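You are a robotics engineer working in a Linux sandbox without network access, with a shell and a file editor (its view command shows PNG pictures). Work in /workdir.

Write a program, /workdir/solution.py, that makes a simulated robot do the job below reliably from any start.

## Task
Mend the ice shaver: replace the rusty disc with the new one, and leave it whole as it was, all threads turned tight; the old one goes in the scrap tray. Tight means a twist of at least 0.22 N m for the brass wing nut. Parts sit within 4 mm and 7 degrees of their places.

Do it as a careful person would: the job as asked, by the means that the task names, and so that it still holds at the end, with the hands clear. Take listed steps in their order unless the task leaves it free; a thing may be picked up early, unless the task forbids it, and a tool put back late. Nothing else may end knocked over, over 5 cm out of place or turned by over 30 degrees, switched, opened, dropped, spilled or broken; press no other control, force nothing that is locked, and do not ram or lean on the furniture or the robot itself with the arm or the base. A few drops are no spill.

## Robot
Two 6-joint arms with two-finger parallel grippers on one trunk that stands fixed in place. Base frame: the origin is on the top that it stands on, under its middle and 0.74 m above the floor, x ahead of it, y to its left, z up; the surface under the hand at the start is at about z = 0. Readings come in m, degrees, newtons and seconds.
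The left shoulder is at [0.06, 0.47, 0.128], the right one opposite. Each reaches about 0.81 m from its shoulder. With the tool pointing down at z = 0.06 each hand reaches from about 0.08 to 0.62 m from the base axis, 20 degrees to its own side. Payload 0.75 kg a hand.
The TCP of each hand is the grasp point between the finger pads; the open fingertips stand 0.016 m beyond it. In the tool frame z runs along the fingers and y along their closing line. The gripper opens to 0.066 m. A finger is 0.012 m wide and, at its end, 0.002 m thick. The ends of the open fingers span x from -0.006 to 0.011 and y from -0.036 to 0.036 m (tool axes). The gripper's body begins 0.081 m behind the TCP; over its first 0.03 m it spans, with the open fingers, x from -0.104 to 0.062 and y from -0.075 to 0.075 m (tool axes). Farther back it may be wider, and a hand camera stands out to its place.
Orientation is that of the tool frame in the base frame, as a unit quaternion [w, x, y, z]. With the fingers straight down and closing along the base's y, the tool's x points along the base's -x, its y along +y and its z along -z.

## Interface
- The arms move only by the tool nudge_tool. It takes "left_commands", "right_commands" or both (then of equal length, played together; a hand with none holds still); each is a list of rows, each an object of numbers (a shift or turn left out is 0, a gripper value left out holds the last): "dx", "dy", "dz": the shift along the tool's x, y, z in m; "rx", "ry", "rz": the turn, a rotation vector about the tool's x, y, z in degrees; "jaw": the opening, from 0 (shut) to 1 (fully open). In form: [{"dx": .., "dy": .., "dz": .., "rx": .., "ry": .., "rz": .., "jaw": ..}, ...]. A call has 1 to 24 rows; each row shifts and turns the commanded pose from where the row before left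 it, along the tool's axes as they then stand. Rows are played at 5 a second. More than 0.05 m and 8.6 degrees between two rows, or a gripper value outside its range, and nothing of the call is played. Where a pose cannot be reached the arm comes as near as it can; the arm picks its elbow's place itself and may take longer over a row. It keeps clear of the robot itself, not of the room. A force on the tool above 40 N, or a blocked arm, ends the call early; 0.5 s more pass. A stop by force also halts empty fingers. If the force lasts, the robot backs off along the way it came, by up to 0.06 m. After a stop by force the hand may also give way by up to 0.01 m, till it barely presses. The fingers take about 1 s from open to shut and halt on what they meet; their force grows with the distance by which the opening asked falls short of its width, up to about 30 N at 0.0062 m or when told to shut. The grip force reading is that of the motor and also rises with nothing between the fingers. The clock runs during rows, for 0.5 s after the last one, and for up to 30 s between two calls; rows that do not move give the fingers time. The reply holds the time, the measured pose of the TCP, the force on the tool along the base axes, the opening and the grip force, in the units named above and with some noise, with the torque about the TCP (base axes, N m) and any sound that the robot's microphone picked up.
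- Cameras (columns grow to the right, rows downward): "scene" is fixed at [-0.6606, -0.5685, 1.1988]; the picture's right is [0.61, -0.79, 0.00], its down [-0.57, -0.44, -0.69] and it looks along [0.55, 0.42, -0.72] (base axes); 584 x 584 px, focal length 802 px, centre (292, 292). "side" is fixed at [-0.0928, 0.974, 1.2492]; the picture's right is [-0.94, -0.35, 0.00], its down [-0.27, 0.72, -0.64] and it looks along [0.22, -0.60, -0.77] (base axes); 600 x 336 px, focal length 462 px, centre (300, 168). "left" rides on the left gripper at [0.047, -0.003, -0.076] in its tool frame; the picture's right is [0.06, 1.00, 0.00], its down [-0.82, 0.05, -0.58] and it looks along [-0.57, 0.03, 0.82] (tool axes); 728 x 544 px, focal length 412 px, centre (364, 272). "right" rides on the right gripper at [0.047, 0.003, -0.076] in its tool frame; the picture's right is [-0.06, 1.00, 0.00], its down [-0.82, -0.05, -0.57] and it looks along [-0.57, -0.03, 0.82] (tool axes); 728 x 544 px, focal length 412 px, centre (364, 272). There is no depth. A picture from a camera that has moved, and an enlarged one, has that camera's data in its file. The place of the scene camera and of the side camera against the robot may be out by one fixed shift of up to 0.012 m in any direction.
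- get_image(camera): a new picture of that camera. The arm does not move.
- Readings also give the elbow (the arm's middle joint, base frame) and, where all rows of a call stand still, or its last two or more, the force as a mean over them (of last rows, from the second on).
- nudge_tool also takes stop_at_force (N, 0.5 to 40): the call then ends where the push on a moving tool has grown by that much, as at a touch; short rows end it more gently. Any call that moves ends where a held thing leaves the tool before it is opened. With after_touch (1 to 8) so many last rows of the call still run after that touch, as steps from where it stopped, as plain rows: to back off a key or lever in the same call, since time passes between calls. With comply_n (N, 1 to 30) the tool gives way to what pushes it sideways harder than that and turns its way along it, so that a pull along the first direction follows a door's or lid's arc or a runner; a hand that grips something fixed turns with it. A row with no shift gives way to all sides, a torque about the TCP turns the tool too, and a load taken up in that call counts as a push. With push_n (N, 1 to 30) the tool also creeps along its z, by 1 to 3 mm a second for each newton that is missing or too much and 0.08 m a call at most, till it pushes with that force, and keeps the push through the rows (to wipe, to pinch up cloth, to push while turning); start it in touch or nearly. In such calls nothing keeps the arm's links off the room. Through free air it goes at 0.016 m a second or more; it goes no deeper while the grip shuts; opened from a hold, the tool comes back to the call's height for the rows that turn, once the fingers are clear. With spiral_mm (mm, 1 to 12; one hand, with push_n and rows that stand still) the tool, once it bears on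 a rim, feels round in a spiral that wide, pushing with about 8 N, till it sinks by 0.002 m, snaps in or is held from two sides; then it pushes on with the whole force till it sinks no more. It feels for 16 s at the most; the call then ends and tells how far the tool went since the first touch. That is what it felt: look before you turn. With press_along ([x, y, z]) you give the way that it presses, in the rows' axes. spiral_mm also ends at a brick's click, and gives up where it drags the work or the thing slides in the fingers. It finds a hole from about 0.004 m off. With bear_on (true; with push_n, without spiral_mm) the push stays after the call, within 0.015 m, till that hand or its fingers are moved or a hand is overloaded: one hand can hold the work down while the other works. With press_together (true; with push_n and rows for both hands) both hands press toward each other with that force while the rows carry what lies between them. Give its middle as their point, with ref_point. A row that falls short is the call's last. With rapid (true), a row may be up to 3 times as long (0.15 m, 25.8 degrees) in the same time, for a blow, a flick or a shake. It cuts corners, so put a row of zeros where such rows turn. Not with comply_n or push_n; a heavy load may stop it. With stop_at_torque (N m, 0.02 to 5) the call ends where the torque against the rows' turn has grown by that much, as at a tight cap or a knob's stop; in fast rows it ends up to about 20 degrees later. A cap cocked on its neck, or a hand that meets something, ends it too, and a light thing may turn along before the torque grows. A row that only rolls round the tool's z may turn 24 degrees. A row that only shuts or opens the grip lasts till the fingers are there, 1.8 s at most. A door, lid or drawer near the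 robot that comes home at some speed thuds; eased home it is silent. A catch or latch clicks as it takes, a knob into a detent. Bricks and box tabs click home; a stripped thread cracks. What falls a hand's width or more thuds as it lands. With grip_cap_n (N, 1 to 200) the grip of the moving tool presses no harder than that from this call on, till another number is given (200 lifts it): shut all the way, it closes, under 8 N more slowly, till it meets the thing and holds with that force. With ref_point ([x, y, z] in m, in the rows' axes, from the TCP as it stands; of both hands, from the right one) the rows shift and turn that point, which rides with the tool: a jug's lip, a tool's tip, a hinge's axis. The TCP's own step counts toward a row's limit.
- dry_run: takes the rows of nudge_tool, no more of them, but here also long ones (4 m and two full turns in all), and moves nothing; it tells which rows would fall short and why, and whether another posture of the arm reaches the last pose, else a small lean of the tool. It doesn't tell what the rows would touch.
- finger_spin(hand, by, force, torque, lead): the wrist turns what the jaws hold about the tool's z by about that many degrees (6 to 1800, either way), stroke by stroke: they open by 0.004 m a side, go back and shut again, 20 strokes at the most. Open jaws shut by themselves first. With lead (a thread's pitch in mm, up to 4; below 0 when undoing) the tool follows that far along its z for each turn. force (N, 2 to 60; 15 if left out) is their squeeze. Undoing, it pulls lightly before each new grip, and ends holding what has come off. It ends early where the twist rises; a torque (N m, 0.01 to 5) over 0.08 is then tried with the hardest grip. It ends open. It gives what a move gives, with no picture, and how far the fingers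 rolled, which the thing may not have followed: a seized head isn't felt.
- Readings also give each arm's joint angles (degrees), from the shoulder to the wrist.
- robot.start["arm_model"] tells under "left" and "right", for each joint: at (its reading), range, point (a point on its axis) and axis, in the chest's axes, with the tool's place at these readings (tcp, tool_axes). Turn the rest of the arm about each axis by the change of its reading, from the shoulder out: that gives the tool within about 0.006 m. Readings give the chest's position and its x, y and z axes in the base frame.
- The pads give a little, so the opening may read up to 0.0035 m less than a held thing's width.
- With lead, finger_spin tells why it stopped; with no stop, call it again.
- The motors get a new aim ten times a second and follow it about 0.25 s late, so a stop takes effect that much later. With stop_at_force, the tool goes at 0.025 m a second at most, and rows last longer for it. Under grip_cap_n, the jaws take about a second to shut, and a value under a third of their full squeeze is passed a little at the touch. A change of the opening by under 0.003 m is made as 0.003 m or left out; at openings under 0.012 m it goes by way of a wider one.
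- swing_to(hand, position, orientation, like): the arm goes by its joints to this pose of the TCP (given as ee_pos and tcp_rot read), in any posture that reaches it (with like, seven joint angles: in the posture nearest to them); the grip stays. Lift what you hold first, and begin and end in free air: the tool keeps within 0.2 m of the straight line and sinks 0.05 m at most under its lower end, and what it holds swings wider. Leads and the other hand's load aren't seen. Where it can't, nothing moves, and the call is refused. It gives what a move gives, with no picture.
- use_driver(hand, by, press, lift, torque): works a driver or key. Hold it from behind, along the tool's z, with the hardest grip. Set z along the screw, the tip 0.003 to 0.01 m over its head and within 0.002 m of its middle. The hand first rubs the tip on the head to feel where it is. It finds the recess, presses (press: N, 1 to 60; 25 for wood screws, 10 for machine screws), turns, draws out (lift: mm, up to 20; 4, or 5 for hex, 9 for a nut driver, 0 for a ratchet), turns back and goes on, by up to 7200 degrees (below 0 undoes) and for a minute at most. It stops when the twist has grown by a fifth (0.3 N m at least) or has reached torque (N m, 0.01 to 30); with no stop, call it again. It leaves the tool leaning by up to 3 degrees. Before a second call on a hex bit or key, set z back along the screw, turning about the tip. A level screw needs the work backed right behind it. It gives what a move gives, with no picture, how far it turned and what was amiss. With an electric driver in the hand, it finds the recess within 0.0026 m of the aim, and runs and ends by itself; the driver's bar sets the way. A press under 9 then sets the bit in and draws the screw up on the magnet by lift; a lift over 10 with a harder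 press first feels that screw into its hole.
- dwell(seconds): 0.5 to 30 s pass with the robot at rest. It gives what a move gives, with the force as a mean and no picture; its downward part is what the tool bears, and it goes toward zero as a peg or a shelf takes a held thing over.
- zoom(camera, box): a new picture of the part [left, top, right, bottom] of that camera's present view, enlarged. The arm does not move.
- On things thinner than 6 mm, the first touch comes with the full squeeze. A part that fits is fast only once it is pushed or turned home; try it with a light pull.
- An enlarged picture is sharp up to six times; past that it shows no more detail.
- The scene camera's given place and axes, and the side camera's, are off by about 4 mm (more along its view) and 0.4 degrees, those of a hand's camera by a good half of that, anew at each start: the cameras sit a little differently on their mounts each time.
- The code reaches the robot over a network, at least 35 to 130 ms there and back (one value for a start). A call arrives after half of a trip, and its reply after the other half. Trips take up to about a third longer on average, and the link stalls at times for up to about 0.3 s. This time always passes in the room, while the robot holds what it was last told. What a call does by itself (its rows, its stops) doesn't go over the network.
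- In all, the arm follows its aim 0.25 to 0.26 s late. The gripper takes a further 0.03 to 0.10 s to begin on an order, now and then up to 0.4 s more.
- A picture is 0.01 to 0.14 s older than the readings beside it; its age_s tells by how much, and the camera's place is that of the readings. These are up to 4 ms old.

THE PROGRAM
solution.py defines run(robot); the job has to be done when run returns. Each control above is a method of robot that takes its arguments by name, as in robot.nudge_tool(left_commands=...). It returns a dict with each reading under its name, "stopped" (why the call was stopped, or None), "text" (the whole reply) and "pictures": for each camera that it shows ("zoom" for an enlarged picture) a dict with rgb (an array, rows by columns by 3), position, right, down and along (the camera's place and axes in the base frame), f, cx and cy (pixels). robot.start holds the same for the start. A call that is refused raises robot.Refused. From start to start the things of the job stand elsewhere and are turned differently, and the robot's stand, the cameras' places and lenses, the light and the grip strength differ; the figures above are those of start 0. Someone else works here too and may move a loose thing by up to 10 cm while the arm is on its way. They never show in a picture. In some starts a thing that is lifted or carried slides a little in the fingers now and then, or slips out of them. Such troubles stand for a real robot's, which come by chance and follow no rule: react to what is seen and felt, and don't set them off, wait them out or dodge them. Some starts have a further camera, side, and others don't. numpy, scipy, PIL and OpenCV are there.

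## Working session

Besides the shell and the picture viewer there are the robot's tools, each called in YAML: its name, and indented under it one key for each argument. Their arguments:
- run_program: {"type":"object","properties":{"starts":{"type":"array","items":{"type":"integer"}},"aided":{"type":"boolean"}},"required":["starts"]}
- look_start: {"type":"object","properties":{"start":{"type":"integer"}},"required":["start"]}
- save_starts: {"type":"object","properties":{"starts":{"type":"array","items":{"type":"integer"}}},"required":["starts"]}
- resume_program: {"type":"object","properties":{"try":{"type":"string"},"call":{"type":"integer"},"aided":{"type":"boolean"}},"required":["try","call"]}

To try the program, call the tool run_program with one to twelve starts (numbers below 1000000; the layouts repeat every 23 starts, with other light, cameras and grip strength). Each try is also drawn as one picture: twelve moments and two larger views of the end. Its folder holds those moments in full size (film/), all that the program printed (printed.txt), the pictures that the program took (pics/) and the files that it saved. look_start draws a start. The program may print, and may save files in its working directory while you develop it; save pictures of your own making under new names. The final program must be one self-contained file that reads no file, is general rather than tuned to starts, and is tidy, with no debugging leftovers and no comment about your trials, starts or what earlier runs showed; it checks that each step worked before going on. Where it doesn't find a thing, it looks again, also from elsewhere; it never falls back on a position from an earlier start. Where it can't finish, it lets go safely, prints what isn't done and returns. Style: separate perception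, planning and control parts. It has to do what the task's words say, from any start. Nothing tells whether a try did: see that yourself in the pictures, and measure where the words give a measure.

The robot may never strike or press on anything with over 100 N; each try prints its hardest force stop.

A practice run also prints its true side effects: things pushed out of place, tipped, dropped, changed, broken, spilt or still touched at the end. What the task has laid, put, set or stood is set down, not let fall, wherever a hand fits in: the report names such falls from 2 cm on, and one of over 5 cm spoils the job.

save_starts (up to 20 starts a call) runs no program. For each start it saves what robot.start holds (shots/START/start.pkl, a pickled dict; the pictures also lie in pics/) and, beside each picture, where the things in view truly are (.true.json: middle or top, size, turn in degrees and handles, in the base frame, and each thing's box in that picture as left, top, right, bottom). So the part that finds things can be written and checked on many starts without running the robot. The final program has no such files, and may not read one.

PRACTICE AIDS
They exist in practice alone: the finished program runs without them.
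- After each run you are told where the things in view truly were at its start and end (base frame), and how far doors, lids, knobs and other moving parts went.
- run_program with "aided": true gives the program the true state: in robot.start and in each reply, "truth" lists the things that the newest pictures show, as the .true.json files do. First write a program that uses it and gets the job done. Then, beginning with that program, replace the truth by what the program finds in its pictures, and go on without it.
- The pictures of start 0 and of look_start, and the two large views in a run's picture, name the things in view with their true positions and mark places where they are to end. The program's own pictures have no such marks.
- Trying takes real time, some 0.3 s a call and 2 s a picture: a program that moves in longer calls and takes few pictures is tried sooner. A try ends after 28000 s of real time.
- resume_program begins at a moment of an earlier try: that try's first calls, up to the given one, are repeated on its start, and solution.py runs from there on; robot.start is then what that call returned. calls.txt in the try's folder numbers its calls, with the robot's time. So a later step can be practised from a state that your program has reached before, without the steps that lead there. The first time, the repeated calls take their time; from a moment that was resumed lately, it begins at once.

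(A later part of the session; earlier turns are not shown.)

```bash
cd /workdir; ls; ls src dev tools runs; wc -l src/*.py; cat src/00_head.py src/10_geom.py src/15_chain.py
```

```text
dev
pics
runs
shots
solution.py
src
start0
tools
dev:
__pycache__
base.py
base2.py
bundle.py
fit1.py
kin.py
lib.py
model0.py
model1.py

runs:
003_start3
004_start3
005_start3
006_start3
007_start10
007_start3
007_start4
008_start3
008_start4
009_start3
009_start4
010_start3
011_start3
012_start3
013_start3
014_start3
015_start3

src:
00_head.py
10_geom.py
15_chain.py
20_shapes.py
30_vision.py
40_calib.py
60_arm.py

tools:
mont.py
   24 src/00_head.py
  190 src/10_geom.py
   48 src/15_chain.py
  168 src/20_shapes.py
  336 src/30_vision.py
   78 src/40_calib.py
  122 src/60_arm.py
  966 total
"""Replace the rusty disc of a hand-cranked ice shaver.

The left hand takes the shaver apart, lays the parts out on the table, fits the
new disc and builds everything up again; the right hand bins the old disc.
The arms' readings are too coarse for these fits, so each grip and each fit is
guided by the hand's camera: drawings of the parts are matched to its pictures.

Sections: geometry, drawings, perception, planning, control, the job.
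Lengths are in metres, angles in degrees, and a pose is a 4 x 4 matrix.
"""
import copy
from collections import namedtuple

import cv2
import numpy as np
from scipy.spatial import ConvexHull
from scipy.spatial.transform import Rotation

MM = 0.001
UP = np.array([0.0, 0.0, 1.0])


class Failure(Exception):
    """A step did not work."""


# =============================================================================
# Geometry
# =============================================================================

def turn(vector):
    """Rotation matrix of a rotation vector."""
    return cv2.Rodrigues(np.radians(np.asarray(vector, float)))[0]


def turn_vector(matrix):
    return Rotation.from_matrix(matrix).as_rotvec(degrees=True)


def pose(position=(0, 0, 0), rotation=None, yaw=0.0):
    result = np.eye(4)
    result[:3, :3] = turn(yaw * UP) if rotation is None else rotation
    result[:3, 3] = position
    return result


def down(yaw, lean=0.0):
    """The tool pointing down, or leaning, with its camera looking along yaw."""
    return turn(yaw * UP) @ turn([0, -lean, 0]) @ np.diag([-1.0, 1, -1])


def inverse(frame):
    return pose(-frame[:3, :3].T @ frame[:3, 3], frame[:3, :3].T)


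def apply(frame, points):
    return np.asarray(points) @ frame[:3, :3].T + frame[:3, 3]


def shifted(frame, offset):
    return pose(offset) @ frame


def raised(frame, height):
    return shifted(frame, height * UP)


def motion(twist, pivot):
    """The rigid motion that turns by twist[3:] about pivot and shifts by twist[:3]."""
    rotation = turn(twist[3:])
    return pose(pivot + twist[:3] - rotation @ pivot, rotation)


def difference(goal, frame):
    """Shift and turn, along the world's axes, that take frame to goal."""
    return np.r_[goal[:3, 3] - frame[:3, 3], turn_vector(goal[:3, :3] @ frame[:3, :3].T)]


def yaw_of(frame):
    return float(np.degrees(np.arctan2(frame[1, 0] - frame[0, 1], frame[0, 0] + frame[1, 1])))


def heading_of(tool):
    return yaw_of(tool @ np.diag([-1, 1, -1, 1]))


def tilt_of(frame):
    return float(np.degrees(np.arccos(np.clip(frame[2, 2], -1, 1))))


def wrap(angle, period=360.0):
    return (angle + period / 2) % period - period / 2


def norm(vector):
    return float(np.linalg.norm(vector))


def unit(vectors):
    return vectors / np.maximum(np.linalg.norm(vectors, axis=-1, keepdims=True), 1e-12)


def grid(centre, reach, step):
    """Points on a level square grid, within reach of centre."""
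    ticks = np.arange(-int(reach / step), int(reach / step) + 1) * step
    offsets = np.stack(np.meshgrid(ticks, ticks, 0.0), -1).reshape(-1, 3)
    return centre + offsets[np.linalg.norm(offsets, axis=1) <= reach * 1.01]


def sample_segments(starts, ends, spacing):
    """Points and directions at about even spacing along straight segments."""
    spans = ends - starts
    counts = np.maximum(1, np.round(np.linalg.norm(spans, axis=1) / spacing)).astype(int)
    index = np.repeat(np.arange(len(counts)), counts)
    rank = np.arange(counts.sum()) - np.repeat(np.cumsum(counts) - counts, counts)
    share = (rank + 0.5) / counts[index]
    return starts[index] + share[:, None] * spans[index], unit(spans)[index]


class Hull:
    """A convex solid, given by its corners."""

    def __init__(self, corners, material, trust=1.0):
        self.corners = np.asarray(corners, float)
        self.material, self.trust = material, trust
        hull = ConvexHull(self.corners)
        self.planes = hull.equations[np.unique(hull.equations.round(5), axis=0, return_index=True)[1]]
        pairs = set()
        for facet, neighbours in enumerate(hull.neighbors):
            for corner, other in enumerate(neighbours):
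                if hull.equations[facet, :3] @ hull.equations[other, :3] < 0.99:
                    pairs.add(tuple(sorted(np.delete(hull.simplices[facet], corner))))
        self.pairs = np.array(sorted(pairs))
        self.centre = (self.corners.min(0) + self.corners.max(0)) / 2
        self.radius = np.linalg.norm(self.corners - self.centre, axis=1).max()

    def edges(self, eye, spacing):
        return sample_segments(self.corners[self.pairs[:, 0]], self.corners[self.pairs[:, 1]], spacing)

    def hit(self, eye, rays):
        """Distance to the solid along each ray (inf for a miss) and the normal there."""
        slope = rays @ self.planes[:, :3].T + 1e-15
        reach = -(self.planes[:, :3] @ eye + self.planes[:, 3]) / slope
        entries = np.where(slope < 0, reach, -np.inf)
        entry, leave = entries.max(1), np.where(slope > 0, reach, np.inf).min(1)
        return np.where((entry < leave) & (entry > 0), entry, np.inf), self.planes[entries.argmax(1), :3]


class Tube:
    """An upright cylinder, optionally bored, and optionally slotted along x."""

    def __init__(self, outer, low, high, material, inner=0.0, at=(0, 0), slot=0.0, trust=1.0):
        self.outer, self.inner, self.low, self.high, self.slot = outer, inner, low, high, slot
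        self.material, self.trust = material, trust
        self.at = np.array([at[0], at[1], 0.0])
        self.centre = self.at + UP * (low + high) / 2
        self.radius = np.hypot(outer, (high - low) / 2)
        ring = np.radians(np.arange(0, 360, 22.5))
        self.corners = self.at + np.array([[outer * np.cos(a), outer * np.sin(a), z]
                                           for a in ring for z in (low, high)])

    def edges(self, eye, spacing):
        points, tangents, starts, ends = [], [], [], []
        for radius in (self.outer, self.inner)[:1 + (self.inner > 0)]:
            count = max(12, int(2 * np.pi * radius / spacing))
            angle = (np.arange(count) + 0.5) * 2 * np.pi / count
            angle = angle[np.abs(radius * np.sin(angle)) >= self.slot / 2]
            for z in (self.low, self.high):
                points.append(np.c_[radius * np.cos(angle), radius * np.sin(angle), np.full(len(angle), z)])
                tangents.append(np.c_[-np.sin(angle), np.cos(angle), 0 * angle])
        x, y, _ = eye - self.at
        if np.hypot(x, y) > self.outer * 1.02:
            for side in (-1, 1):
                angle = np.arctan2(y, x) + side * np.arccos(self.outer / np.hypot(x, y))
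                rim = (self.outer + 2e-5) * np.array([np.cos(angle), np.sin(angle), 0])
                if abs(rim[1]) >= self.slot / 2:
                    starts.append(rim + self.low * UP)
                    ends.append(rim + self.high * UP)
        if self.slot:
            near, far = (np.sqrt(r ** 2 - self.slot ** 2 / 4) for r in (self.inner, self.outer))
            for sx in (-1, 1):
                for sy in (-1, 1):
                    face = [[sx * r, sy * self.slot / 2, z] for r, z in
                            ((near, self.low), (far, self.low), (far, self.high), (near, self.high))]
                    starts += face
                    ends += face[1:] + face[:1]
        if starts:
            straight = sample_segments(np.array(starts), np.array(ends), spacing)
            points.append(straight[0])
            tangents.append(straight[1])
        return np.vstack(points) + self.at, np.vstack(tangents)

    def hit(self, eye, rays):
        eye = eye - self.at
        flat = (rays[:, :2] ** 2).sum(1) + 1e-15
        middle = -(rays[:, :2] @ eye[:2]) / flat
        miss = eye[:2] @ eye[:2] - middle ** 2 * flat
        with np.errstate(invalid="ignore"):
            options = [(np.where(rays[:, 2] < 0, self.high, self.low) - eye[2]) / (rays[:, 2] + 1e-15),
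                       middle - np.sqrt((self.outer ** 2 - miss) / flat),
                       middle + np.sqrt((self.inner ** 2 - miss) / flat)]
            if self.slot:
                options.append((np.sign(rays[:, 1]) * self.slot / 2 - eye[1]) / (rays[:, 1] + 1e-15))
            reach = np.array(options)
            spots = eye + reach[..., None] * rays
            radius = np.hypot(spots[..., 0], spots[..., 1])
            solid = ((reach > 0) & (radius < self.outer + 1e-7) & (radius > self.inner - 1e-7)
                     & (spots[..., 2] > self.low - 1e-7) & (spots[..., 2] < self.high + 1e-7)
                     & (np.abs(spots[..., 1]) > self.slot / 2 - 1e-7))
        reach = np.where(solid, reach, np.inf)
        face, each = reach.argmin(0), np.arange(len(rays))
        outward = unit(np.nan_to_num(spots[face, each]) * [1, 1, 0])
        normals = np.array([-np.sign(rays) * UP, outward, -outward, -np.sign(rays) * [0, 1, 0]])
        return reach[face, each], normals[face, each]


class Chain:
    """The six joints of an arm, as the robot itself reckons them."""

    JOINTS = [0, 1, 3, 4, 5, 6]

    def __init__(self, model, chest):
        self.rest = np.array(model["at"])[self.JOINTS]
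        self.limits = np.array(model["range"])[self.JOINTS].T + [[1.5], [-1.5]]
        self.points = np.array(model["point"])[self.JOINTS] + chest
        self.axes = unit(np.array(model["axis"])[self.JOINTS])
        self.tip = pose(model["tcp"] + chest, Rotation.from_matrix(np.transpose(model["tool_axes"])).as_matrix())

    def links(self, joints):
        """The tool's pose, and a point on each joint's axis with that axis."""
        frame, points, axes = np.eye(4), [], []
        for point, axis, angle in zip(self.points, self.axes, joints - self.rest):
            points.append(apply(frame, point))
            axes.append(frame[:3, :3] @ axis)
            frame = frame @ motion(np.r_[0, 0, 0, axis * angle], point)
        return frame @ self.tip, np.array(points), np.array(axes)

    def tool(self, joints):
        return self.links(joints)[0]


WEIGHTS = np.repeat([1 / MM, 1.0], 3)


def twists(points, axes, at):
    """The shift of a point and the turn, per degree of each joint."""
    return np.r_[np.radians(np.cross(axes, at - points)).T, axes.T]


def solve_joints(links, goal, joints, limits=(-np.inf, np.inf)):
    """The joint angles near the given ones that reach goal; at a limit, the lean gives way."""
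    for _ in range(20):
        tool, points, axes = links(joints)
        matrix, miss = WEIGHTS[:, None] * twists(points, axes, tool[:3, 3]), WEIGHTS * difference(goal, tool)
        free = np.ones(6, bool)
        for _ in range(2):
            step = np.linalg.solve(matrix.T @ matrix * np.outer(free, free) + 1e-3 * np.eye(6), free * (matrix.T @ miss))
            free &= ~((joints <= limits[0]) & (step < 0) | (joints >= limits[1]) & (step > 0))
        joints = np.clip(joints + step / max(1, np.abs(step).max() / 25), *limits)
        if np.abs(step).max() < 0.02:
            break
    return joints
```

```bash
cd /workdir; cat src/20_shapes.py
```

```text
# =============================================================================
# Drawings of the shaver's parts and of the fingers
# =============================================================================

WOOD, RED, DARK, WHITE, STEEL, BRASS, RUST, BROWN, HOLE, GREEN, FINGER = range(11)
COLOURS = np.array([(195, 155, 95), (145, 28, 28), (45, 43, 42), (190, 185, 170), (150, 148, 142),
                    (190, 150, 35), (120, 80, 55), (85, 40, 20), (0, 0, 0), (50, 125, 80), (18, 17, 15)], float)

# Mean and spread of log(red / green), log(green / blue) and log(green), against the table's wood.
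TINTS = {WOOD: ((0, 0, -0.15), (0.05, 0.06, 0.4)), RED: ((1.0, -0.25, -1.2), (0.27, 0.14, 0.6)),
         DARK: ((-0.14, -0.32, -1.5), (0.12, 0.13, 0.4)), WHITE: ((-0.16, -0.35, 0.1), (0.06, 0.07, 0.45)),
         STEEL: ((-0.16, -0.35, 0), (0.06, 0.07, 0.45)), BRASS: ((0.2, 0.75, -0.7), (0.3, 0.25, 0.9)),
         RUST: ((0.35, 0.04, -0.85), (0.08, 0.13, 0.45)), GREEN: ((-0.65, -0.1, -0.3), (0.08, 0.08, 0.45))}


def expected_contrast():
    """Direction of the colour change between two materials; zero where gloss makes it unsure."""
    table = unit(COLOURS[None] - COLOURS[:, None])
    unsure = [(STEEL, WHITE), (BRASS, WOOD), (STEEL, BRASS), (DARK, FINGER), (DARK, BROWN), (RED, BROWN)]
    for one, other in unsure + [(HOLE, material) for material in range(len(COLOURS))]:
        table[one, other] = table[other, one] = 0
    for grey in (STEEL, WHITE):
        table[WOOD, grey] = unit(np.array([-0.6, -0.1, 0.8]))
        table[grey, WOOD] = -table[WOOD, grey]
    return table


def expected_clarity():
    """How far an edge between two materials can be relied on."""
    table = 1 - 0.6 * np.eye(len(COLOURS))
    table[FINGER, FINGER] = 0
    table[FINGER, DARK] = table[DARK, FINGER] = 0.3
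    return table


CONTRAST, CLARITY = expected_contrast(), expected_clarity()


def box(xs, ys, zs, material, trust=1.0):
    return Hull([(x, y, z) for x in xs for y in ys for z in zs], material, trust)


def block(xs, ys, zs, material, trust=1.0):
    """A box, in millimetres."""
    return box(*(np.array(span) * MM for span in (xs, ys, zs)), material, trust)


def lathe(outer, low, high, material, inner=0.0, at=(0, 0), slot=0.0, trust=1.0):
    """A tube, in millimetres."""
    return Tube(outer * MM, low * MM, high * MM, material, inner * MM, np.array(at) * MM, slot * MM, trust)


SIDES = (-1, 1)
POST = 78


def draw_frame():
    solids = [block((46.1, 64.3), (-65, 65), (0, 5.8), RED), lathe(66, 70.5, 81.5, RED, inner=44.1),
              lathe(60.1, 81.5, 93.9, RED, inner=51.9, slot=18), lathe(44, 52, 70.4, STEEL, trust=0)]
    for s in SIDES:
        solids += [block((-64.5, 64.5), (s * 65, s * 97.7), (0, 6), RED),
                   block((-13.5, 13.5), (s * 64, s * 89.9), (6, 81.2), RED),
                   lathe(8.8, 81.2, 150, RED, at=(0, s * POST)), lathe(3.7, 150, 166.5, STEEL, at=(0, s * POST)),
                   lathe(3, 166.5, 169.2, STEEL, at=(0, s * POST))]
        solids += [lathe(4.5, 6, 6.5, STEEL, at=(t * 47.5, s * 81.5)) for t in SIDES]
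    return solids


def draw_disc(material):
    solids = [lathe(50, 0, 4, material), lathe(8, 4, 17.2, material)]
    solids += [block((s * 49, s * 60), (-5.7, 5.7), (0, 4), material) for s in SIDES]
    blade = block((12.9, 41), (3.9, 5.9), (3, 4.1), HOLE).corners
    return solids + [Hull(blade @ turn((9.35 + angle) * UP).T, HOLE) for angle in range(0, 360, 60)]


def draw_drum():
    return [lathe(50.1, 0, 51.8, WHITE, inner=46)] + [
        lathe(50.2, z - 0.9, z + 0.9, DARK, inner=49) for z in (15, 37)]


def draw_spindle():
    solids = [lathe(44.6, 9, 13, STEEL), lathe(6, 13, 93, STEEL), block((-3.55, 3.55), (-3.55, 3.55), (93, 108.9), STEEL)]
    return solids + [lathe(2, 0, 9, STEEL, at=turn(angle * UP)[:2, 0] * 30, trust=0) for angle in range(0, 360, 90)]


def draw_bar():
    return [block((-13.9, 13.9), (-91.9, 91.9), (0, 11.9), RED), lathe(12.6, 11.9, 26.1, BRASS, inner=7.3)] + [
        lathe(4.8, 11.8, 12, HOLE, at=(0, s * POST)) for s in SIDES]


def draw_nut():
    wing = [(6, 1.9), (16.85, 7.75), (19.8, 15.35), (16.9, 22.4), (11.05, 21.6), (6, 9)]
    return [lathe(8.1, 0, 10.7, BRASS, inner=4.8)] + [
        Hull(np.array([(t * 1.7, s * y, z) for y, z in wing for t in SIDES]) * MM, BRASS) for s in SIDES]


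def draw_wheel():
    solids = [lathe(49.9, 2, 11.4, DARK, inner=40.3), lathe(7.8, 11.4, 38.5, BROWN, at=(0, -41.9), trust=0.3)]
    for s in SIDES:
        solids += [block((s * 4.45, s * 13.5), (-13.5, 13.5), (0, 17.6), DARK),
                   block((-4.45, 4.45), (s * 4.45, s * 13.5), (0, 17.6), DARK),
                   block((s * 13.5, s * 41), (-4.5, 4.5), (4, 9.2), DARK),
                   block((-4.5, 4.5), (s * 13.5, s * 41), (4, 9.2), DARK)]
    return solids


def draw_finger(side):
    """One finger in the tool's axes, with the jaws shut."""
    blade = [(x, y, z) for x, z in ((8.4, 16.1), (-1.7, 16.0)) for y in (0, 1.5)]
    blade += [(x, y, z) for x, z in ((20.5, -45.2), (-23.6, -45.8)) for y in (6.07, 29)]
    root = [(x, y, z) for y in (5.5, 24) for x, z in ((25, -45), (30, -49), (32, -57), (30, -72), (-17, -72), (-17, -45))]
    return [Hull(np.array(corners) * [1, side, 1] * MM, FINGER, trust) for corners, trust in ((blade, 1), (root, 0))]


def draw_tray():
    solids = [block((-72, 72), (-77, 77), (0, 4), GREEN, trust=0)]
    for s in SIDES:
        solids += [block((s * 72, s * 75), (-70, 70), (0, 22), GREEN), block((-65, 65), (s * 77, s * 80), (0, 22), GREEN)]
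    return solids


def draw_leaflet():
    def prism(section, half, trust):
        return Hull(np.array([(x, s * half, z) for x, z in section for s in SIDES]) * MM, WHITE, trust)
    return [prism([(-96, 1), (-95, 0), (57, 264), (58, 263)], 210, 1), prism([(-94, 0), (96, 0), (57, 258)], 205, 0)]


def draw_robot(shoulders):
    """The camera mast and the arms' bases, in the base frame."""
    solids = [lathe(46, 0, 45, STEEL, trust=0), lathe(36, 45, 90, DARK, trust=0)]
    solids.append(Hull(np.vstack([lathe(24, z, z + 1, DARK, at=(x, 0)).corners for x, z in ((-3, 80), (-168, 580))]), DARK, 0))
    for at in np.array(shoulders)[:, :2] / MM:
        solids += [lathe(108, 0, 20, DARK, at=at, trust=0), lathe(62, 20, 160, DARK, at=at, trust=0),
                   block((at[0] - 180, at[0]), (at[1] - 55, at[1] + 55), (0, 45), DARK, trust=0)]
    return solids


FRAME = draw_frame()
FINGERS = {side: draw_finger(side) for side in SIDES}


def grips(x, ys, z, headings):
    """Poses of the tool on a part; the offsets, in millimetres, are those at heading 0."""
    return [pose(yaw=heading) @ pose(np.array([x, y, z]) * MM, down(0)) for heading in headings for y in ys]


# home: its pose in the shaver; period: the turn that leaves it alike; opening and width: the jaws
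# before and after gripping it; entry: its height over home where it comes free; mate: the loose
# part that it has to meet, and gate: the height over home by which it has met it.
Part = namedtuple("Part", "solids home period grips opening width entry mate gate", defaults=(None, 0.0))

WHEEL, BAR, SPINDLE, DRUM = "hand wheel", "cross bar", "press spindle", "ice drum"
OLD_DISC, NEW_DISC, NUTS = "rusty disc", "new disc", ("left wing nut", "right wing nut")
SHAVER, TRAY, LEAFLET, ROBOT = "shaver's frame", "scrap tray", "leaflet", "robot"

PARTS = {
    WHEEL: Part(draw_wheel(), pose(0.185 * UP), 360, grips(3, [0], 28, (-90, 90)), 0.045, 0.0264, 0.016, SPINDLE, 0.010),
    BAR: Part(draw_bar(), pose(0.150 * UP), 180, grips(3, [0], 21, (-90, 90)), 0.05, 0.0277, 0.051, SPINDLE, 0.031),
    SPINDLE: Part(draw_spindle(), pose(0.092 * UP), 90, grips(3, [0], 111.5, (-90, 0, 180)), 0.03, 0.0075, 0.046,
                  DRUM, 0.030),
    DRUM: Part(draw_drum(), pose(0.086 * UP), 15, grips(3, (48.2, -48.2), 50, (-90, 90)), 0.03, 0.002, 0.008)}
PARTS.update({name: Part(draw_disc(material), pose(0.082 * UP), 180, grips(3, [0], 23.5, range(0, 360, 15)),
                         0.04, 0.0154, 0.012) for name, material in ((OLD_DISC, RUST), (NEW_DISC, STEEL))})
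PARTS.update({name: Part(draw_nut(), pose((0, side * POST * MM, 0.1622)), 180, grips(0, [0], 19.5, (-90, 90)),
                         0.04, 0.0155, 0.007) for name, side in zip(NUTS, (1, -1))})
PITCH = 1.2 * MM
```

```bash
cd /workdir; cat src/30_vision.py
```

```text
# =============================================================================
# Perception
# =============================================================================

class Picture:
    """One picture with its pinhole camera."""

    def __init__(self, data, camera=None):
        self.rgb = data["rgb"].astype(np.float32)
        self.focal = float(data["f"])
        self.centre = np.array([data["cx"], data["cy"]]) - 0.5
        self.size = np.array(self.rgb.shape[1::-1])
        axes = Rotation.from_matrix(np.c_[data["right"], data["down"], data["along"]]).as_matrix()
        self.camera = pose(data["position"], axes) if camera is None else camera
        self._blurred, self._likeness = {}, {}

    @property
    def eye(self):
        return self.camera[:3, 3]

    def seen_from(self, camera):
        """The same picture with its camera at another pose."""
        other = copy.copy(self)
        other.camera = camera
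        return other

    def project(self, points):
        local = (points - self.eye) @ self.camera[:3, :3]
        return self.centre + self.focal * local[..., :2] / np.maximum(local[..., 2:], 1e-4)

    def rays(self, pixels):
        local = np.c_[(pixels - self.centre) / self.focal, np.ones(len(pixels))]
        return unit(local @ self.camera[:3, :3].T)

    def shows(self, pixels, margin=3):
        return ((pixels > margin) & (pixels < self.size - 1 - margin)).all(-1)

    def colours(self, pixels, blur):
        """Colours at a two-dimensional array of pixel positions."""
        if blur not in self._blurred:
            self._blurred[blur] = cv2.GaussianBlur(self.rgb, (0, 0), blur)
        return cv2.remap(self._blurred[blur], pixels.astype(np.float32), None,
                         cv2.INTER_LINEAR, borderMode=cv2.BORDER_REPLICATE)

    def likeness(self, material):
        """How much each pixel looks like a material (0 to 1), whatever the light."""
        if material not in self._likeness:
            red, green, blue = np.moveaxis(np.log(cv2.GaussianBlur(self.rgb, (0, 0), 0.8) + 8), -1, 0)
            tints = np.stack([red - green, green - blue, green], -1)
            wood = tints[::3, ::3][((tints > (0, 0.27, 4.2)) & (tints < (0.4, 0.7, 5.6))).all(-1)[::3, ::3]]
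            mean, spread = TINTS[material]
            centre = mean + (np.median(wood, axis=0) if len(wood) > 500 else np.array([0.19, 0.4, 5.0]))
            distance = (((tints - centre) / spread) ** 2).sum(-1)
            self._likeness[material] = (1 / (1 + (distance / 6) ** 3)).astype(np.float32)
        return self._likeness[material]

    def pixel_grid(self, cell, margin=0):
        """The middles of square cells that tile the picture and a margin of cells round it."""
        columns, rows = (np.arange(-margin, count + margin) for count in self.size // cell)
        return (np.stack(np.meshgrid(columns, rows), -1) + 0.5) * cell - 0.5


Body = namedtuple("Body", "solids pose")
Hits = namedtuple("Hits", "distance normal material")
Edges = namedtuple("Edges", "point normal contrast weight owner")
Support = namedtuple("Support", "share count")


def cast(bodies, eye, rays):
    """What each ray meets first."""
    distance = np.where(rays[:, 2] < -1e-3, -eye[2] / np.minimum(rays[:, 2], -1e-3), 5.0)
    normal = np.tile(UP, (len(rays), 1))
    material = np.full(len(rays), WOOD)
    for body in bodies:
        origin = apply(inverse(body.pose), eye)
        local = rays @ body.pose[:3, :3]
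        offsets = np.array([solid.centre for solid in body.solids]) - origin
        reach = (offsets ** 2).sum(1) - np.array([solid.radius for solid in body.solids]) ** 2
        close = offsets @ local.T > np.where(reach > 0, np.sqrt(np.abs(reach)), -np.inf)[:, None]
        for solid, mask in zip(body.solids, close):
            index = np.flatnonzero(mask)
            if len(index):
                found, facing = solid.hit(origin, local[index])
                nearer = found < distance[index]
                index = index[nearer]
                distance[index], material[index] = found[nearer], solid.material
                normal[index] = facing[nearer] @ body.pose[:3, :3].T
    return Hits(distance, normal, material)


def outline(picture, bodies, spacing):
    """Points along all edges of the bodies, with their directions, weights and owners."""
    rows = []
    for owner, body in enumerate(bodies):
        eye = apply(inverse(body.pose), picture.eye)
        for solid in body.solids:
            if solid.trust > 0:
                point, tangent = solid.edges(eye, spacing * norm(solid.centre - eye) / picture.focal)
                rows.append((apply(body.pose, point), tangent @ body.pose[:3, :3].T,
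                             np.full(len(point), solid.trust), np.full(len(point), owner)))
    return [np.concatenate(column) for column in zip(*rows)]


def visible_edges(picture, bodies, others, spacing=5.0):
    """The edges of the bodies that the picture should show, and their index in the outline."""
    points, tangents, weights, owners = outline(picture, bodies, spacing)
    pixels = picture.project(points)
    along = (picture.project(points + 1e-4 * tangents) - pixels) / 1e-4
    depth = np.linalg.norm(points - picture.eye, axis=1)
    weights = weights * np.minimum(1, np.linalg.norm(along, axis=1) * depth / picture.focal)
    scene = list(bodies) + list(others)
    index = np.flatnonzero(picture.shows(pixels))
    index = index[cast(scene, picture.eye, picture.rays(pixels[index])).distance > depth[index] - 0.3 * MM]
    normals = unit(along[index] @ [[0, 1], [-1, 0]])
    before, after = (cast(scene, picture.eye, picture.rays(pixels[index] + side * normals))
                     for side in (-1.5, 1.5))
    crease = (before.normal * after.normal).sum(1) < 0.7
    step = np.abs(before.distance - after.distance) > 5 * MM + 12 * depth[index] / picture.focal
    differs = before.material != after.material
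    covered = np.minimum(before.distance, after.distance) < depth[index] - 12 * MM
    keep = (crease | step | differs) & ~covered
    weights = weights[index] * CLARITY[before.material, after.material]
    keep &= weights > 0
    edges = (points[index], normals, CONTRAST[before.material, after.material], weights, owners[index])
    return Edges(*(column[keep] for column in edges)), index[keep]


def edge_response(picture, pixels, edges, offsets, blur):
    """How much the picture looks like each edge, at offsets across it (0 to 1)."""
    step = offsets[1] - offsets[0]
    across = np.r_[offsets[0] - step, offsets, offsets[-1] + step]
    line = pixels[:, None] + across[:, None] * edges.normal[:, None]
    sideways = 1.5 * edges.normal[:, None] @ [[0, 1], [-1, 0]]
    colours = sum(picture.colours(line + k * sideways, blur) for k in (-1, 0, 1)) / 3
    slope = (colours[:, 2:] - colours[:, :-2]) / (2 * step) * np.hypot(blur, 0.8)
    slope = slope / (colours.mean((1, 2))[:, None, None] + 40)
    size = np.linalg.norm(slope, axis=2)
    agreement = np.einsum("nsc,nc->ns", slope, edges.contrast) / (size + 1e-9)
    signed = np.abs(edges.contrast).sum(1, keepdims=True) > 0
    size = size * np.where(signed, np.clip(0.45 + 0.9 * agreement, 0.05, 1), 1)
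    return size / (size + 0.07)


def edge_candidates(picture, edges, reach, count=4):
    """The likeliest offsets of each edge in the picture, and their strengths."""
    step = max(0.5, reach / 16)
    offsets = np.arange(-reach - step, reach + 1.5 * step, step)
    response = edge_response(picture, picture.project(edges.point), edges, offsets, max(0.6, step))
    left, middle, right = response[:, :-2], response[:, 1:-1], response[:, 2:]
    peaks = np.where((middle > left) & (middle >= right) & (middle > 0.16), middle, 0)
    exact = offsets[1:-1] + step * 0.5 * (left - right) / np.minimum(left - 2 * middle + right, -1e-6)
    best = np.argsort(-peaks, axis=1)[:, :count]
    strength = np.take_along_axis(peaks, best, 1)
    return np.where(strength > 0, np.take_along_axis(exact, best, 1), 0), strength


def edge_jacobian(picture, edges, pivot):
    """Pixels that each edge moves across itself per unit of a twist about pivot."""
    local = (edges.point - picture.eye) @ picture.camera[:3, :3]
    gradient = np.c_[edges.normal, -(edges.normal * local[:, :2]).sum(1) / local[:, 2]]
    gradient = (gradient * picture.focal / local[:, 2:]) @ picture.camera[:3, :3].T
    return np.c_[gradient, np.radians(np.cross(edges.point - pivot, gradient))]


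def weigh_candidates(misses, strength, width):
    """Soft choice among the candidates of each edge; weak or distant ones count for little."""
    likelihood = strength ** 2 * np.exp(-0.5 * (misses / width) ** 2)
    return likelihood / (likelihood.sum(1, keepdims=True) + 0.04)


class Mover:
    """Bodies and cameras that a fit may move as one.

    freedom is a 6 x n matrix; each column is a twist about pivot of one standard deviation.
    """

    def __init__(self, pivot, freedom, bodies=(), pictures=()):
        self.pivot, self.freedom = np.array(pivot, float), np.asarray(freedom, float)
        self.bodies, self.pictures = list(bodies), list(pictures)
        self.amount = np.zeros(self.freedom.shape[1])
        self.spread = self.freedom @ self.freedom.T

    @property
    def motion(self):
        return motion(self.freedom @ self.amount, self.pivot)


def loose(shift, angle):
    """Freedom to shift and turn every way; each is one value or one for each axis."""
    return np.diag(np.r_[np.broadcast_to(shift, 3), np.broadcast_to(angle, 3)])


def moved(frame, movers):
    for mover in reversed(movers):
        frame = mover.motion @ frame
    return frame


def fit(pictures, scene, names, movers, reach=6.0):
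    """Move the movers until the named bodies of the scene match the pictures.

    reach is how many pixels the first guess may be off.  Returns for each name the
    share of its edges that was found and how many were expected.
    """
    stages = [max(reach / 2 ** k, 2.5) for k in range(max(0, int(np.ceil(np.log2(reach / 2.5)))) + 1)]
    bounds = np.cumsum([len(mover.amount) for mover in movers])[:-1]
    for stage in stages + [2.5]:
        bodies = {name: Body(body.solids, moved(body.pose, [m for m in movers if name in m.bodies]))
                  for name, body in scene.items()}
        rows = []
        for picture in pictures:
            view = picture.seen_from(moved(picture.camera, [m for m in movers if picture in m.pictures]))
            edges, _ = visible_edges(view, [bodies[name] for name in names],
                                     [body for name, body in bodies.items() if name not in names])
            if len(edges.point):
                blocks = []
                for mover in movers:
                    sign = np.array([(name in mover.bodies) - (picture in mover.pictures) for name in names])
                    jacobian = edge_jacobian(view, edges, apply(mover.motion, mover.pivot))
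                    blocks.append(sign[edges.owner, None] * (jacobian @ mover.freedom))
                rows.append((np.hstack(blocks), *edge_candidates(view, edges, stage), edges.weight, edges.owner))
        if not rows:
            return {name: Support(0.0, 0.0) for name in names}
        jacobian, offsets, strength, weight, owner = map(np.concatenate, zip(*rows))
        amount = np.concatenate([mover.amount for mover in movers])
        change = np.zeros_like(amount)
        for width in np.geomspace(stage / 2, max(stage / 5, 0.6), 10):
            misses = offsets - (jacobian @ change)[:, None]
            shares = weigh_candidates(misses, strength, width) * weight[:, None] / (width + 1.5) ** 2
            information = jacobian.T @ (jacobian * shares.sum(1)[:, None]) + np.eye(len(amount))
            change = np.linalg.solve(information, jacobian.T @ (shares * offsets).sum(1) - amount)
        covariance = np.linalg.inv(information)
        for mover, index in zip(movers, np.split(np.arange(len(amount)), bounds)):
            mover.amount = (amount + change)[index]
            mover.spread = mover.freedom @ covariance[np.ix_(index, index)] @ mover.freedom.T
    found = weight * (np.where(np.abs(misses) < 1.2, strength, 0).max(1) > 0.25)
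    expected = [weight[owner == k].sum() for k in range(len(names))]
    return {name: Support(found[owner == k].sum() / (expected[k] + 1e-9), expected[k])
            for k, name in enumerate(names)}


def overall(supports):
    """The supports of several bodies taken together."""
    count = sum(support.count for support in supports)
    return Support(sum(support.share * support.count for support in supports) / (count + 1e-9), count)


def materials_at(picture, bodies, pixels):
    return cast(bodies, picture.eye, picture.rays(pixels.reshape(-1, 2))).material.reshape(pixels.shape[:2])


def aim_at_red(picture, bodies, others, reach, cell=6):
    """Turn of the camera that lays the drawn red paint over the red in the picture."""
    margin = int(reach / cell) + 1
    inner, outer = picture.pixel_grid(cell), picture.pixel_grid(cell, margin)
    seen = cv2.resize(picture.likeness(RED), inner.shape[1::-1], interpolation=cv2.INTER_AREA)
    seen = (seen - 0.4) * (materials_at(picture, others, inner) == WOOD)
    drawn = materials_at(picture, bodies, outer) == RED
    scores = cv2.matchTemplate(cv2.GaussianBlur(np.float32(drawn), (0, 0), 1), np.float32(seen), cv2.TM_CCORR)
    shift = (margin - np.array(np.unravel_index(scores.argmax(), scores.shape))[::-1]) * cell
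    middle = outer[drawn].mean(0) if drawn.any() else picture.centre
    drawn_ray, seen_ray = picture.rays(np.array([middle, middle + shift]))
    return motion(np.r_[0, 0, 0, np.degrees(np.cross(seen_ray, drawn_ray))], picture.eye)


def placed(frame, bodies):
    return [Body(body.solids, frame @ body.pose) for body in bodies]


def corners_of(bodies):
    return np.vstack([apply(body.pose, solid.corners) for body in bodies for solid in body.solids])


class ColourSearch:
    """Looks for a thing by its colours, in the part of a picture that known bodies leave free."""

    UNKNOWN = 0.3

    def __init__(self, picture, known):
        self.picture = picture
        hidden = np.uint8(materials_at(picture, known, picture.pixel_grid(4)) != WOOD)
        self.hidden = cv2.resize(hidden, tuple(picture.size), interpolation=cv2.INTER_NEAREST) > 0
        self.maps = {}

    def likeness(self, material, points):
        if material not in self.maps:
            self.maps[material] = np.pad(np.where(self.hidden, self.UNKNOWN, self.picture.likeness(material)),
                                         1, constant_values=self.UNKNOWN)
        pixels = np.clip(self.picture.project(points) + 1.5, 0, self.picture.size + 1).astype(int)
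        return self.maps[material][pixels[..., 1], pixels[..., 0]]

    def scores(self, bodies, shifts, detail):
        """For each shift of the bodies: how well their colours match and differ from what is round them."""
        picture = self.picture
        pixels = picture.project(corners_of(bodies))
        low, high = pixels.min(0), pixels.max(0)
        ticks = np.linspace(1.15 * low - 0.15 * high, 1.15 * high - 0.15 * low, detail)
        rays = picture.rays(np.stack(np.meshgrid(*ticks.T), -1).reshape(-1, 2))
        hits = cast(bodies, picture.eye, rays)
        points = (picture.eye + hits.distance[:, None] * rays).astype(np.float32)
        inside = hits.material != WOOD
        if not inside.any():
            return np.zeros(len(shifts))
        size = 1 + 2 * (detail // 14)
        around = (cv2.dilate(np.uint8(inside).reshape(detail, detail), np.ones((size, size))).ravel() > 0) & ~inside
        main = np.bincount(hits.material[inside]).argmax()
        total = -self.likeness(main, points[around] + shifts[:, None]).sum(1) / max(1, around.sum())
        for material in TINTS.keys() & set(hits.material[inside]):
            total += self.likeness(material, points[hits.material == material] + shifts[:, None]).sum(1) / inside.sum()
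        return total

    def scan(self, thing, rests, places, detail):
        """The best score at each place, with the pose that gives it."""
        middle = places[np.linalg.norm(places - np.median(places, axis=0), axis=1).argmin()]
        table = np.array([self.scores(placed(shifted(rest, middle), thing), np.float32(places - middle), detail)
                          for rest in rests])
        return table.max(0), [shifted(rests[best], place) for best, place in zip(table.argmax(0), places)]

    def candidates(self, thing, period, centre, reach, rest=np.eye(4), count=3):
        """Likely poses of a thing (bodies in its own axes) that rests within reach of centre."""
        size = np.linalg.norm(corners_of(placed(rest, thing))[:, :2], axis=1).max()
        step = np.clip(size / 4, 6 * MM, 0.02)
        places = grid(centre, reach, step)
        places = places[self.picture.shows(self.picture.project(places), -0.1 * self.picture.size[0])]
        found = []
        if len(places):
            coarse, fine = ([pose(yaw=yaw) @ rest for yaw in wrap(np.arange(0, period, by), period)] for by in (22.5, 7.5))
            scores, _ = self.scan(thing, coarse, places, 16)
            while len(found) < count and scores.max() > 0.2:
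                peak = places[scores.argmax()]
                scores[np.linalg.norm(places - peak, axis=1) < size] = 0
                close, poses = self.scan(thing, fine, grid(peak, 1.34 * step, step / 3), 44)
                found.append((close.max(), poses[close.argmax()]))
        return sorted(found, key=lambda candidate: -candidate[0])
```

```bash
cd /workdir; cat src/40_calib.py src/60_arm.py
```

```text
class Calibration:
    """Where a hand and its camera truly are, in the shaver's axes, for given joint readings.

    It learns the joints' zero errors and sag, the robot's stand and the camera's
    mount from the pictures in which the shaver was found.
    """

    ZEROS, SAG, STAND, MOUNT = slice(0, 6), slice(6, 12), slice(12, 18), slice(18, 24)
    NOISE = np.diag(np.repeat([0.25 * MM, 0.07], 3) ** 2)

    def __init__(self, chain, mount, stand, doubt):
        self.chain, self.first_mount, self.first_stand = chain, mount, stand
        self.prior = np.diag(np.r_[np.full(6, 3.0), 0, 1, 1, 0, 2, 0, doubt, doubt, 1.5 * MM, 0.3, 0.3, 0.5,
                                   np.full(3, 2 * MM), np.full(3, 0.2)] ** 2 + 1e-12)
        self.values, self.spread = np.zeros(24), self.prior.copy()
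        self.sightings = []

    @property
    def stand(self):
        """The pose of the robot's base."""
        return motion(self.values[self.STAND], np.zeros(3)) @ self.first_stand

    @property
    def mount(self):
        """The pose of the camera in the tool's axes."""
        return motion(self.values[self.MOUNT], self.first_mount[:3, 3]) @ self.first_mount

    def set_mount(self, mount, spread):
        self.first_mount, self.prior[self.MOUNT, self.MOUNT] = mount, spread
        self.update()

    def levers(self, joints):
        """The lever of the hand's weight about each joint."""
        tool, points, axes = self.chain.links(joints)
        return (np.cross(apply(tool, [0, 0, -0.1]) - points, -UP) * axes).sum(1)

    def links(self, joints):
        tool, points, axes = self.chain.links(joints + self.values[self.ZEROS] + self.values[self.SAG] * self.levers(joints))
        stand = self.stand
        return stand @ tool, apply(stand, points), axes @ stand[:3, :3].T

    def tool(self, joints):
        return self.links(joints)[0]

    def camera(self, joints):
        return self.tool(joints) @ self.mount

    def sensitivity(self, joints):
        """The camera's pose, and its twist per unit of each value."""
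        tool, points, axes = self.links(joints)
        camera = tool @ self.mount
        by_joint = twists(points, axes, camera[:3, 3])
        by_stand = np.c_[np.eye(6, 3), twists(self.values[self.STAND][:3], np.eye(3), camera[:3, 3])]
        return camera, np.c_[by_joint, by_joint * self.levers(joints), by_stand, np.kron(np.eye(2), tool[:3, :3])]

    def camera_spread(self, joints):
        _, matrix = self.sensitivity(joints)
        return matrix @ self.spread @ matrix.T + self.NOISE

    def learn(self, joints, camera, spread):
        self.sightings = self.sightings[:12] + self.sightings[12:][-24:] + [(joints, camera, spread + self.NOISE)]
        self.update()

    def update(self):
        """Fit the values to all sightings; those that disagree with the rest count for less."""
        for settled in (False, True, True):
            information = np.linalg.inv(self.prior)
            pull = -information @ self.values
            for joints, seen, spread in self.sightings:
                camera, matrix = self.sensitivity(joints)
                miss, weight = difference(seen, camera), np.linalg.inv(spread)
                if settled:
                    weight = weight / (1 + miss @ weight @ miss / 20)
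                information, pull = information + matrix.T @ weight @ matrix, pull + matrix.T @ weight @ miss
            self.spread = np.linalg.inv(information)
            self.values = self.values + self.spread @ pull


# =============================================================================
# Control
# =============================================================================

OPENING = 0.066


class Arm:
    """Moves one hand to true poses, making up for the joints' sag and friction.

    A joint stays put until its command leaves a dead band.  The arm keeps track of
    the middle and the half width of each band, and commands to its edge to move.
    """

    def __init__(self, robot, side, stand, doubt):
        self.robot, self.side = robot, side
        self.chain = Chain(robot.start["arm_model"][side], np.array(robot.start["chest position"]))
        self.read(robot.start)
        self.aim = self.joints
        mount = inverse(self.chain.tool(self.joints)) @ Picture(robot.start["pictures"][side]).camera
        self.calibration = Calibration(self.chain, mount, stand, doubt)
        self.middle, self.heading = np.zeros(6), np.zeros(6)
        self.band = np.array([0.16, 0.55, 0.36, 0.13, 0.2, 0.15])

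    def read(self, reply):
        """Take in a reply; the pose that it gives sharpens its rounded joint angles."""
        w, x, y, z = reply[f"{self.side}_tcp_rot"]
        reading = pose(reply[f"{self.side}_ee_pos"], Rotation.from_quat([x, y, z, w]).as_matrix())
        joints = np.array(reply[f"{self.side}_joint angles"])[Chain.JOINTS]
        tool, points, axes = self.chain.links(joints)
        matrix = WEIGHTS[:, None] * twists(points, axes, tool[:3, 3])
        miss = WEIGHTS * difference(reading, tool)
        self.joints = joints + np.linalg.solve(matrix.T @ matrix + np.eye(6), matrix.T @ miss)
        self.width = reply[f"{self.side}_grip_width"]
        self.reply = reply

    @property
    def tool(self):
        return self.calibration.tool(self.joints)

    def joints_for(self, goal):
        """The joint angles for a pose, with the wrist's roll inside its range."""
        limits = self.chain.limits + np.outer([-1, 1], [0, 0, 0, 0, 0, 360])
        joints = solve_joints(self.calibration.links, goal, self.joints, limits)
        joints[5] = wrap(joints[5])
        return solve_joints(self.calibration.links, goal, joints, self.chain.limits)

    def send(self, rows, **options):
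        for first in range(0, len(rows), 24):
            self.read(self.robot.nudge_tool(**{f"{self.side}_commands": rows[first:first + 24]}, **options))
            if self.reply["stopped"]:
                raise Failure(self.reply["stopped"])

    def play(self, aims, **options):
        """Command a series of joint angles, five a second."""
        poses = [self.chain.tool(joints) for joints in [self.aim] + list(aims)]
        steps = [inverse(before) @ after for before, after in zip(poses, poses[1:])]
        self.aim = aims[-1]
        self.send([dict(zip(("dx", "dy", "dz", "rx", "ry", "rz"),
                            map(float, np.r_[step[:3, 3], turn_vector(step[:3, :3])]))) for step in steps], **options)

    def path_to(self, goal, step):
        """Joint angles along the straight line to a pose."""
        start, end = self.tool, self.joints_for(goal)
        change = end - self.joints
        turning = max(abs(change[5] - change[0]), np.abs(change[:5]).max())
        count = int(max(norm(goal[:3, 3] - start[:3, 3]) / step, turning / 6.5)) + 1
        path = []
        for share in np.arange(1, count) / count:
            joints = self.joints + share * change
            place = pose(start[:3, 3] + share * (goal - start)[:3, 3], self.calibration.tool(joints)[:3, :3])
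            path.append(solve_joints(self.calibration.links, place, joints, self.chain.limits))
        return path + [end]

    def move(self, goal, step=0.03, free=True):
        """Go straight to a pose; in free air, learn from where the joints come to rest."""
        before, path = self.joints, self.path_to(goal, step)
        steps = np.diff([before] + path, axis=0)
        headings = np.sign(steps) * (np.abs(steps) * len(path) > 0.05)
        aims = list(path + self.middle + headings * self.band)
        if len(path) > 1:
            aims.insert(0, before + self.middle + headings[0] * self.band)
        self.play(aims)
        if free:
            heading = headings[-1]
            lag = (path[-1] - self.joints) * (heading != 0)
            if np.abs(path[-1] - before).max() > 3:
                self.middle = self.middle + 0.85 * lag
            else:
                reversed_ = heading * self.heading < 0
                self.band = np.maximum(0.05, self.band + 0.2 * reversed_ * heading * lag)
                self.middle = self.middle + np.where(reversed_, 0.35, 0.6) * lag
        self.heading = np.where(headings[-1] != 0, headings[-1], self.heading)

    def settle(self, goal, across=0.6 * MM, along=1.0 * MM, tries=10):
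        """Correct the pose until it is within the given distances across and along the vertical."""
        for _ in range(tries):
            miss = difference(goal, self.tool)
            if norm(miss[:2]) < across and abs(miss[2]) < along and norm(miss[3:]) < 0.7:
                return True
            lean = miss[3:] * min(1, 0.25 / (norm(miss[3:]) + 1e-9))
            self.move(motion(np.r_[0, 0, 0, -lean], goal[:3, 3]) @ goal)
        return False

    def relax(self):
        """Stop pushing: command the middle of each dead band."""
        self.play([self.joints + self.middle])

    def jaws(self, width):
        self.send([{"jaw": float(np.clip(width / OPENING, 0, 1))}])

    def picture(self, around=None, radius=None):
        """A picture of the hand's camera, enlarged on a ball round a point if one is given."""
        whole = Picture(self.robot.start["pictures"][self.side], self.calibration.camera(self.joints))
        if around is None:
            return Picture(self.robot.get_image(camera=self.side)["pictures"][self.side], whole.camera)
        half = np.clip(whole.focal * radius / norm(around - whole.eye) / whole.size[1], 0.09, 0.5) * whole.size
        middle = np.clip(whole.project(around), half, whole.size - half)
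        box = [float(value) for value in np.r_[middle - half, middle + half]]
        return Picture(self.robot.zoom(camera=self.side, box=box)["pictures"]["zoom"], whole.camera)
```

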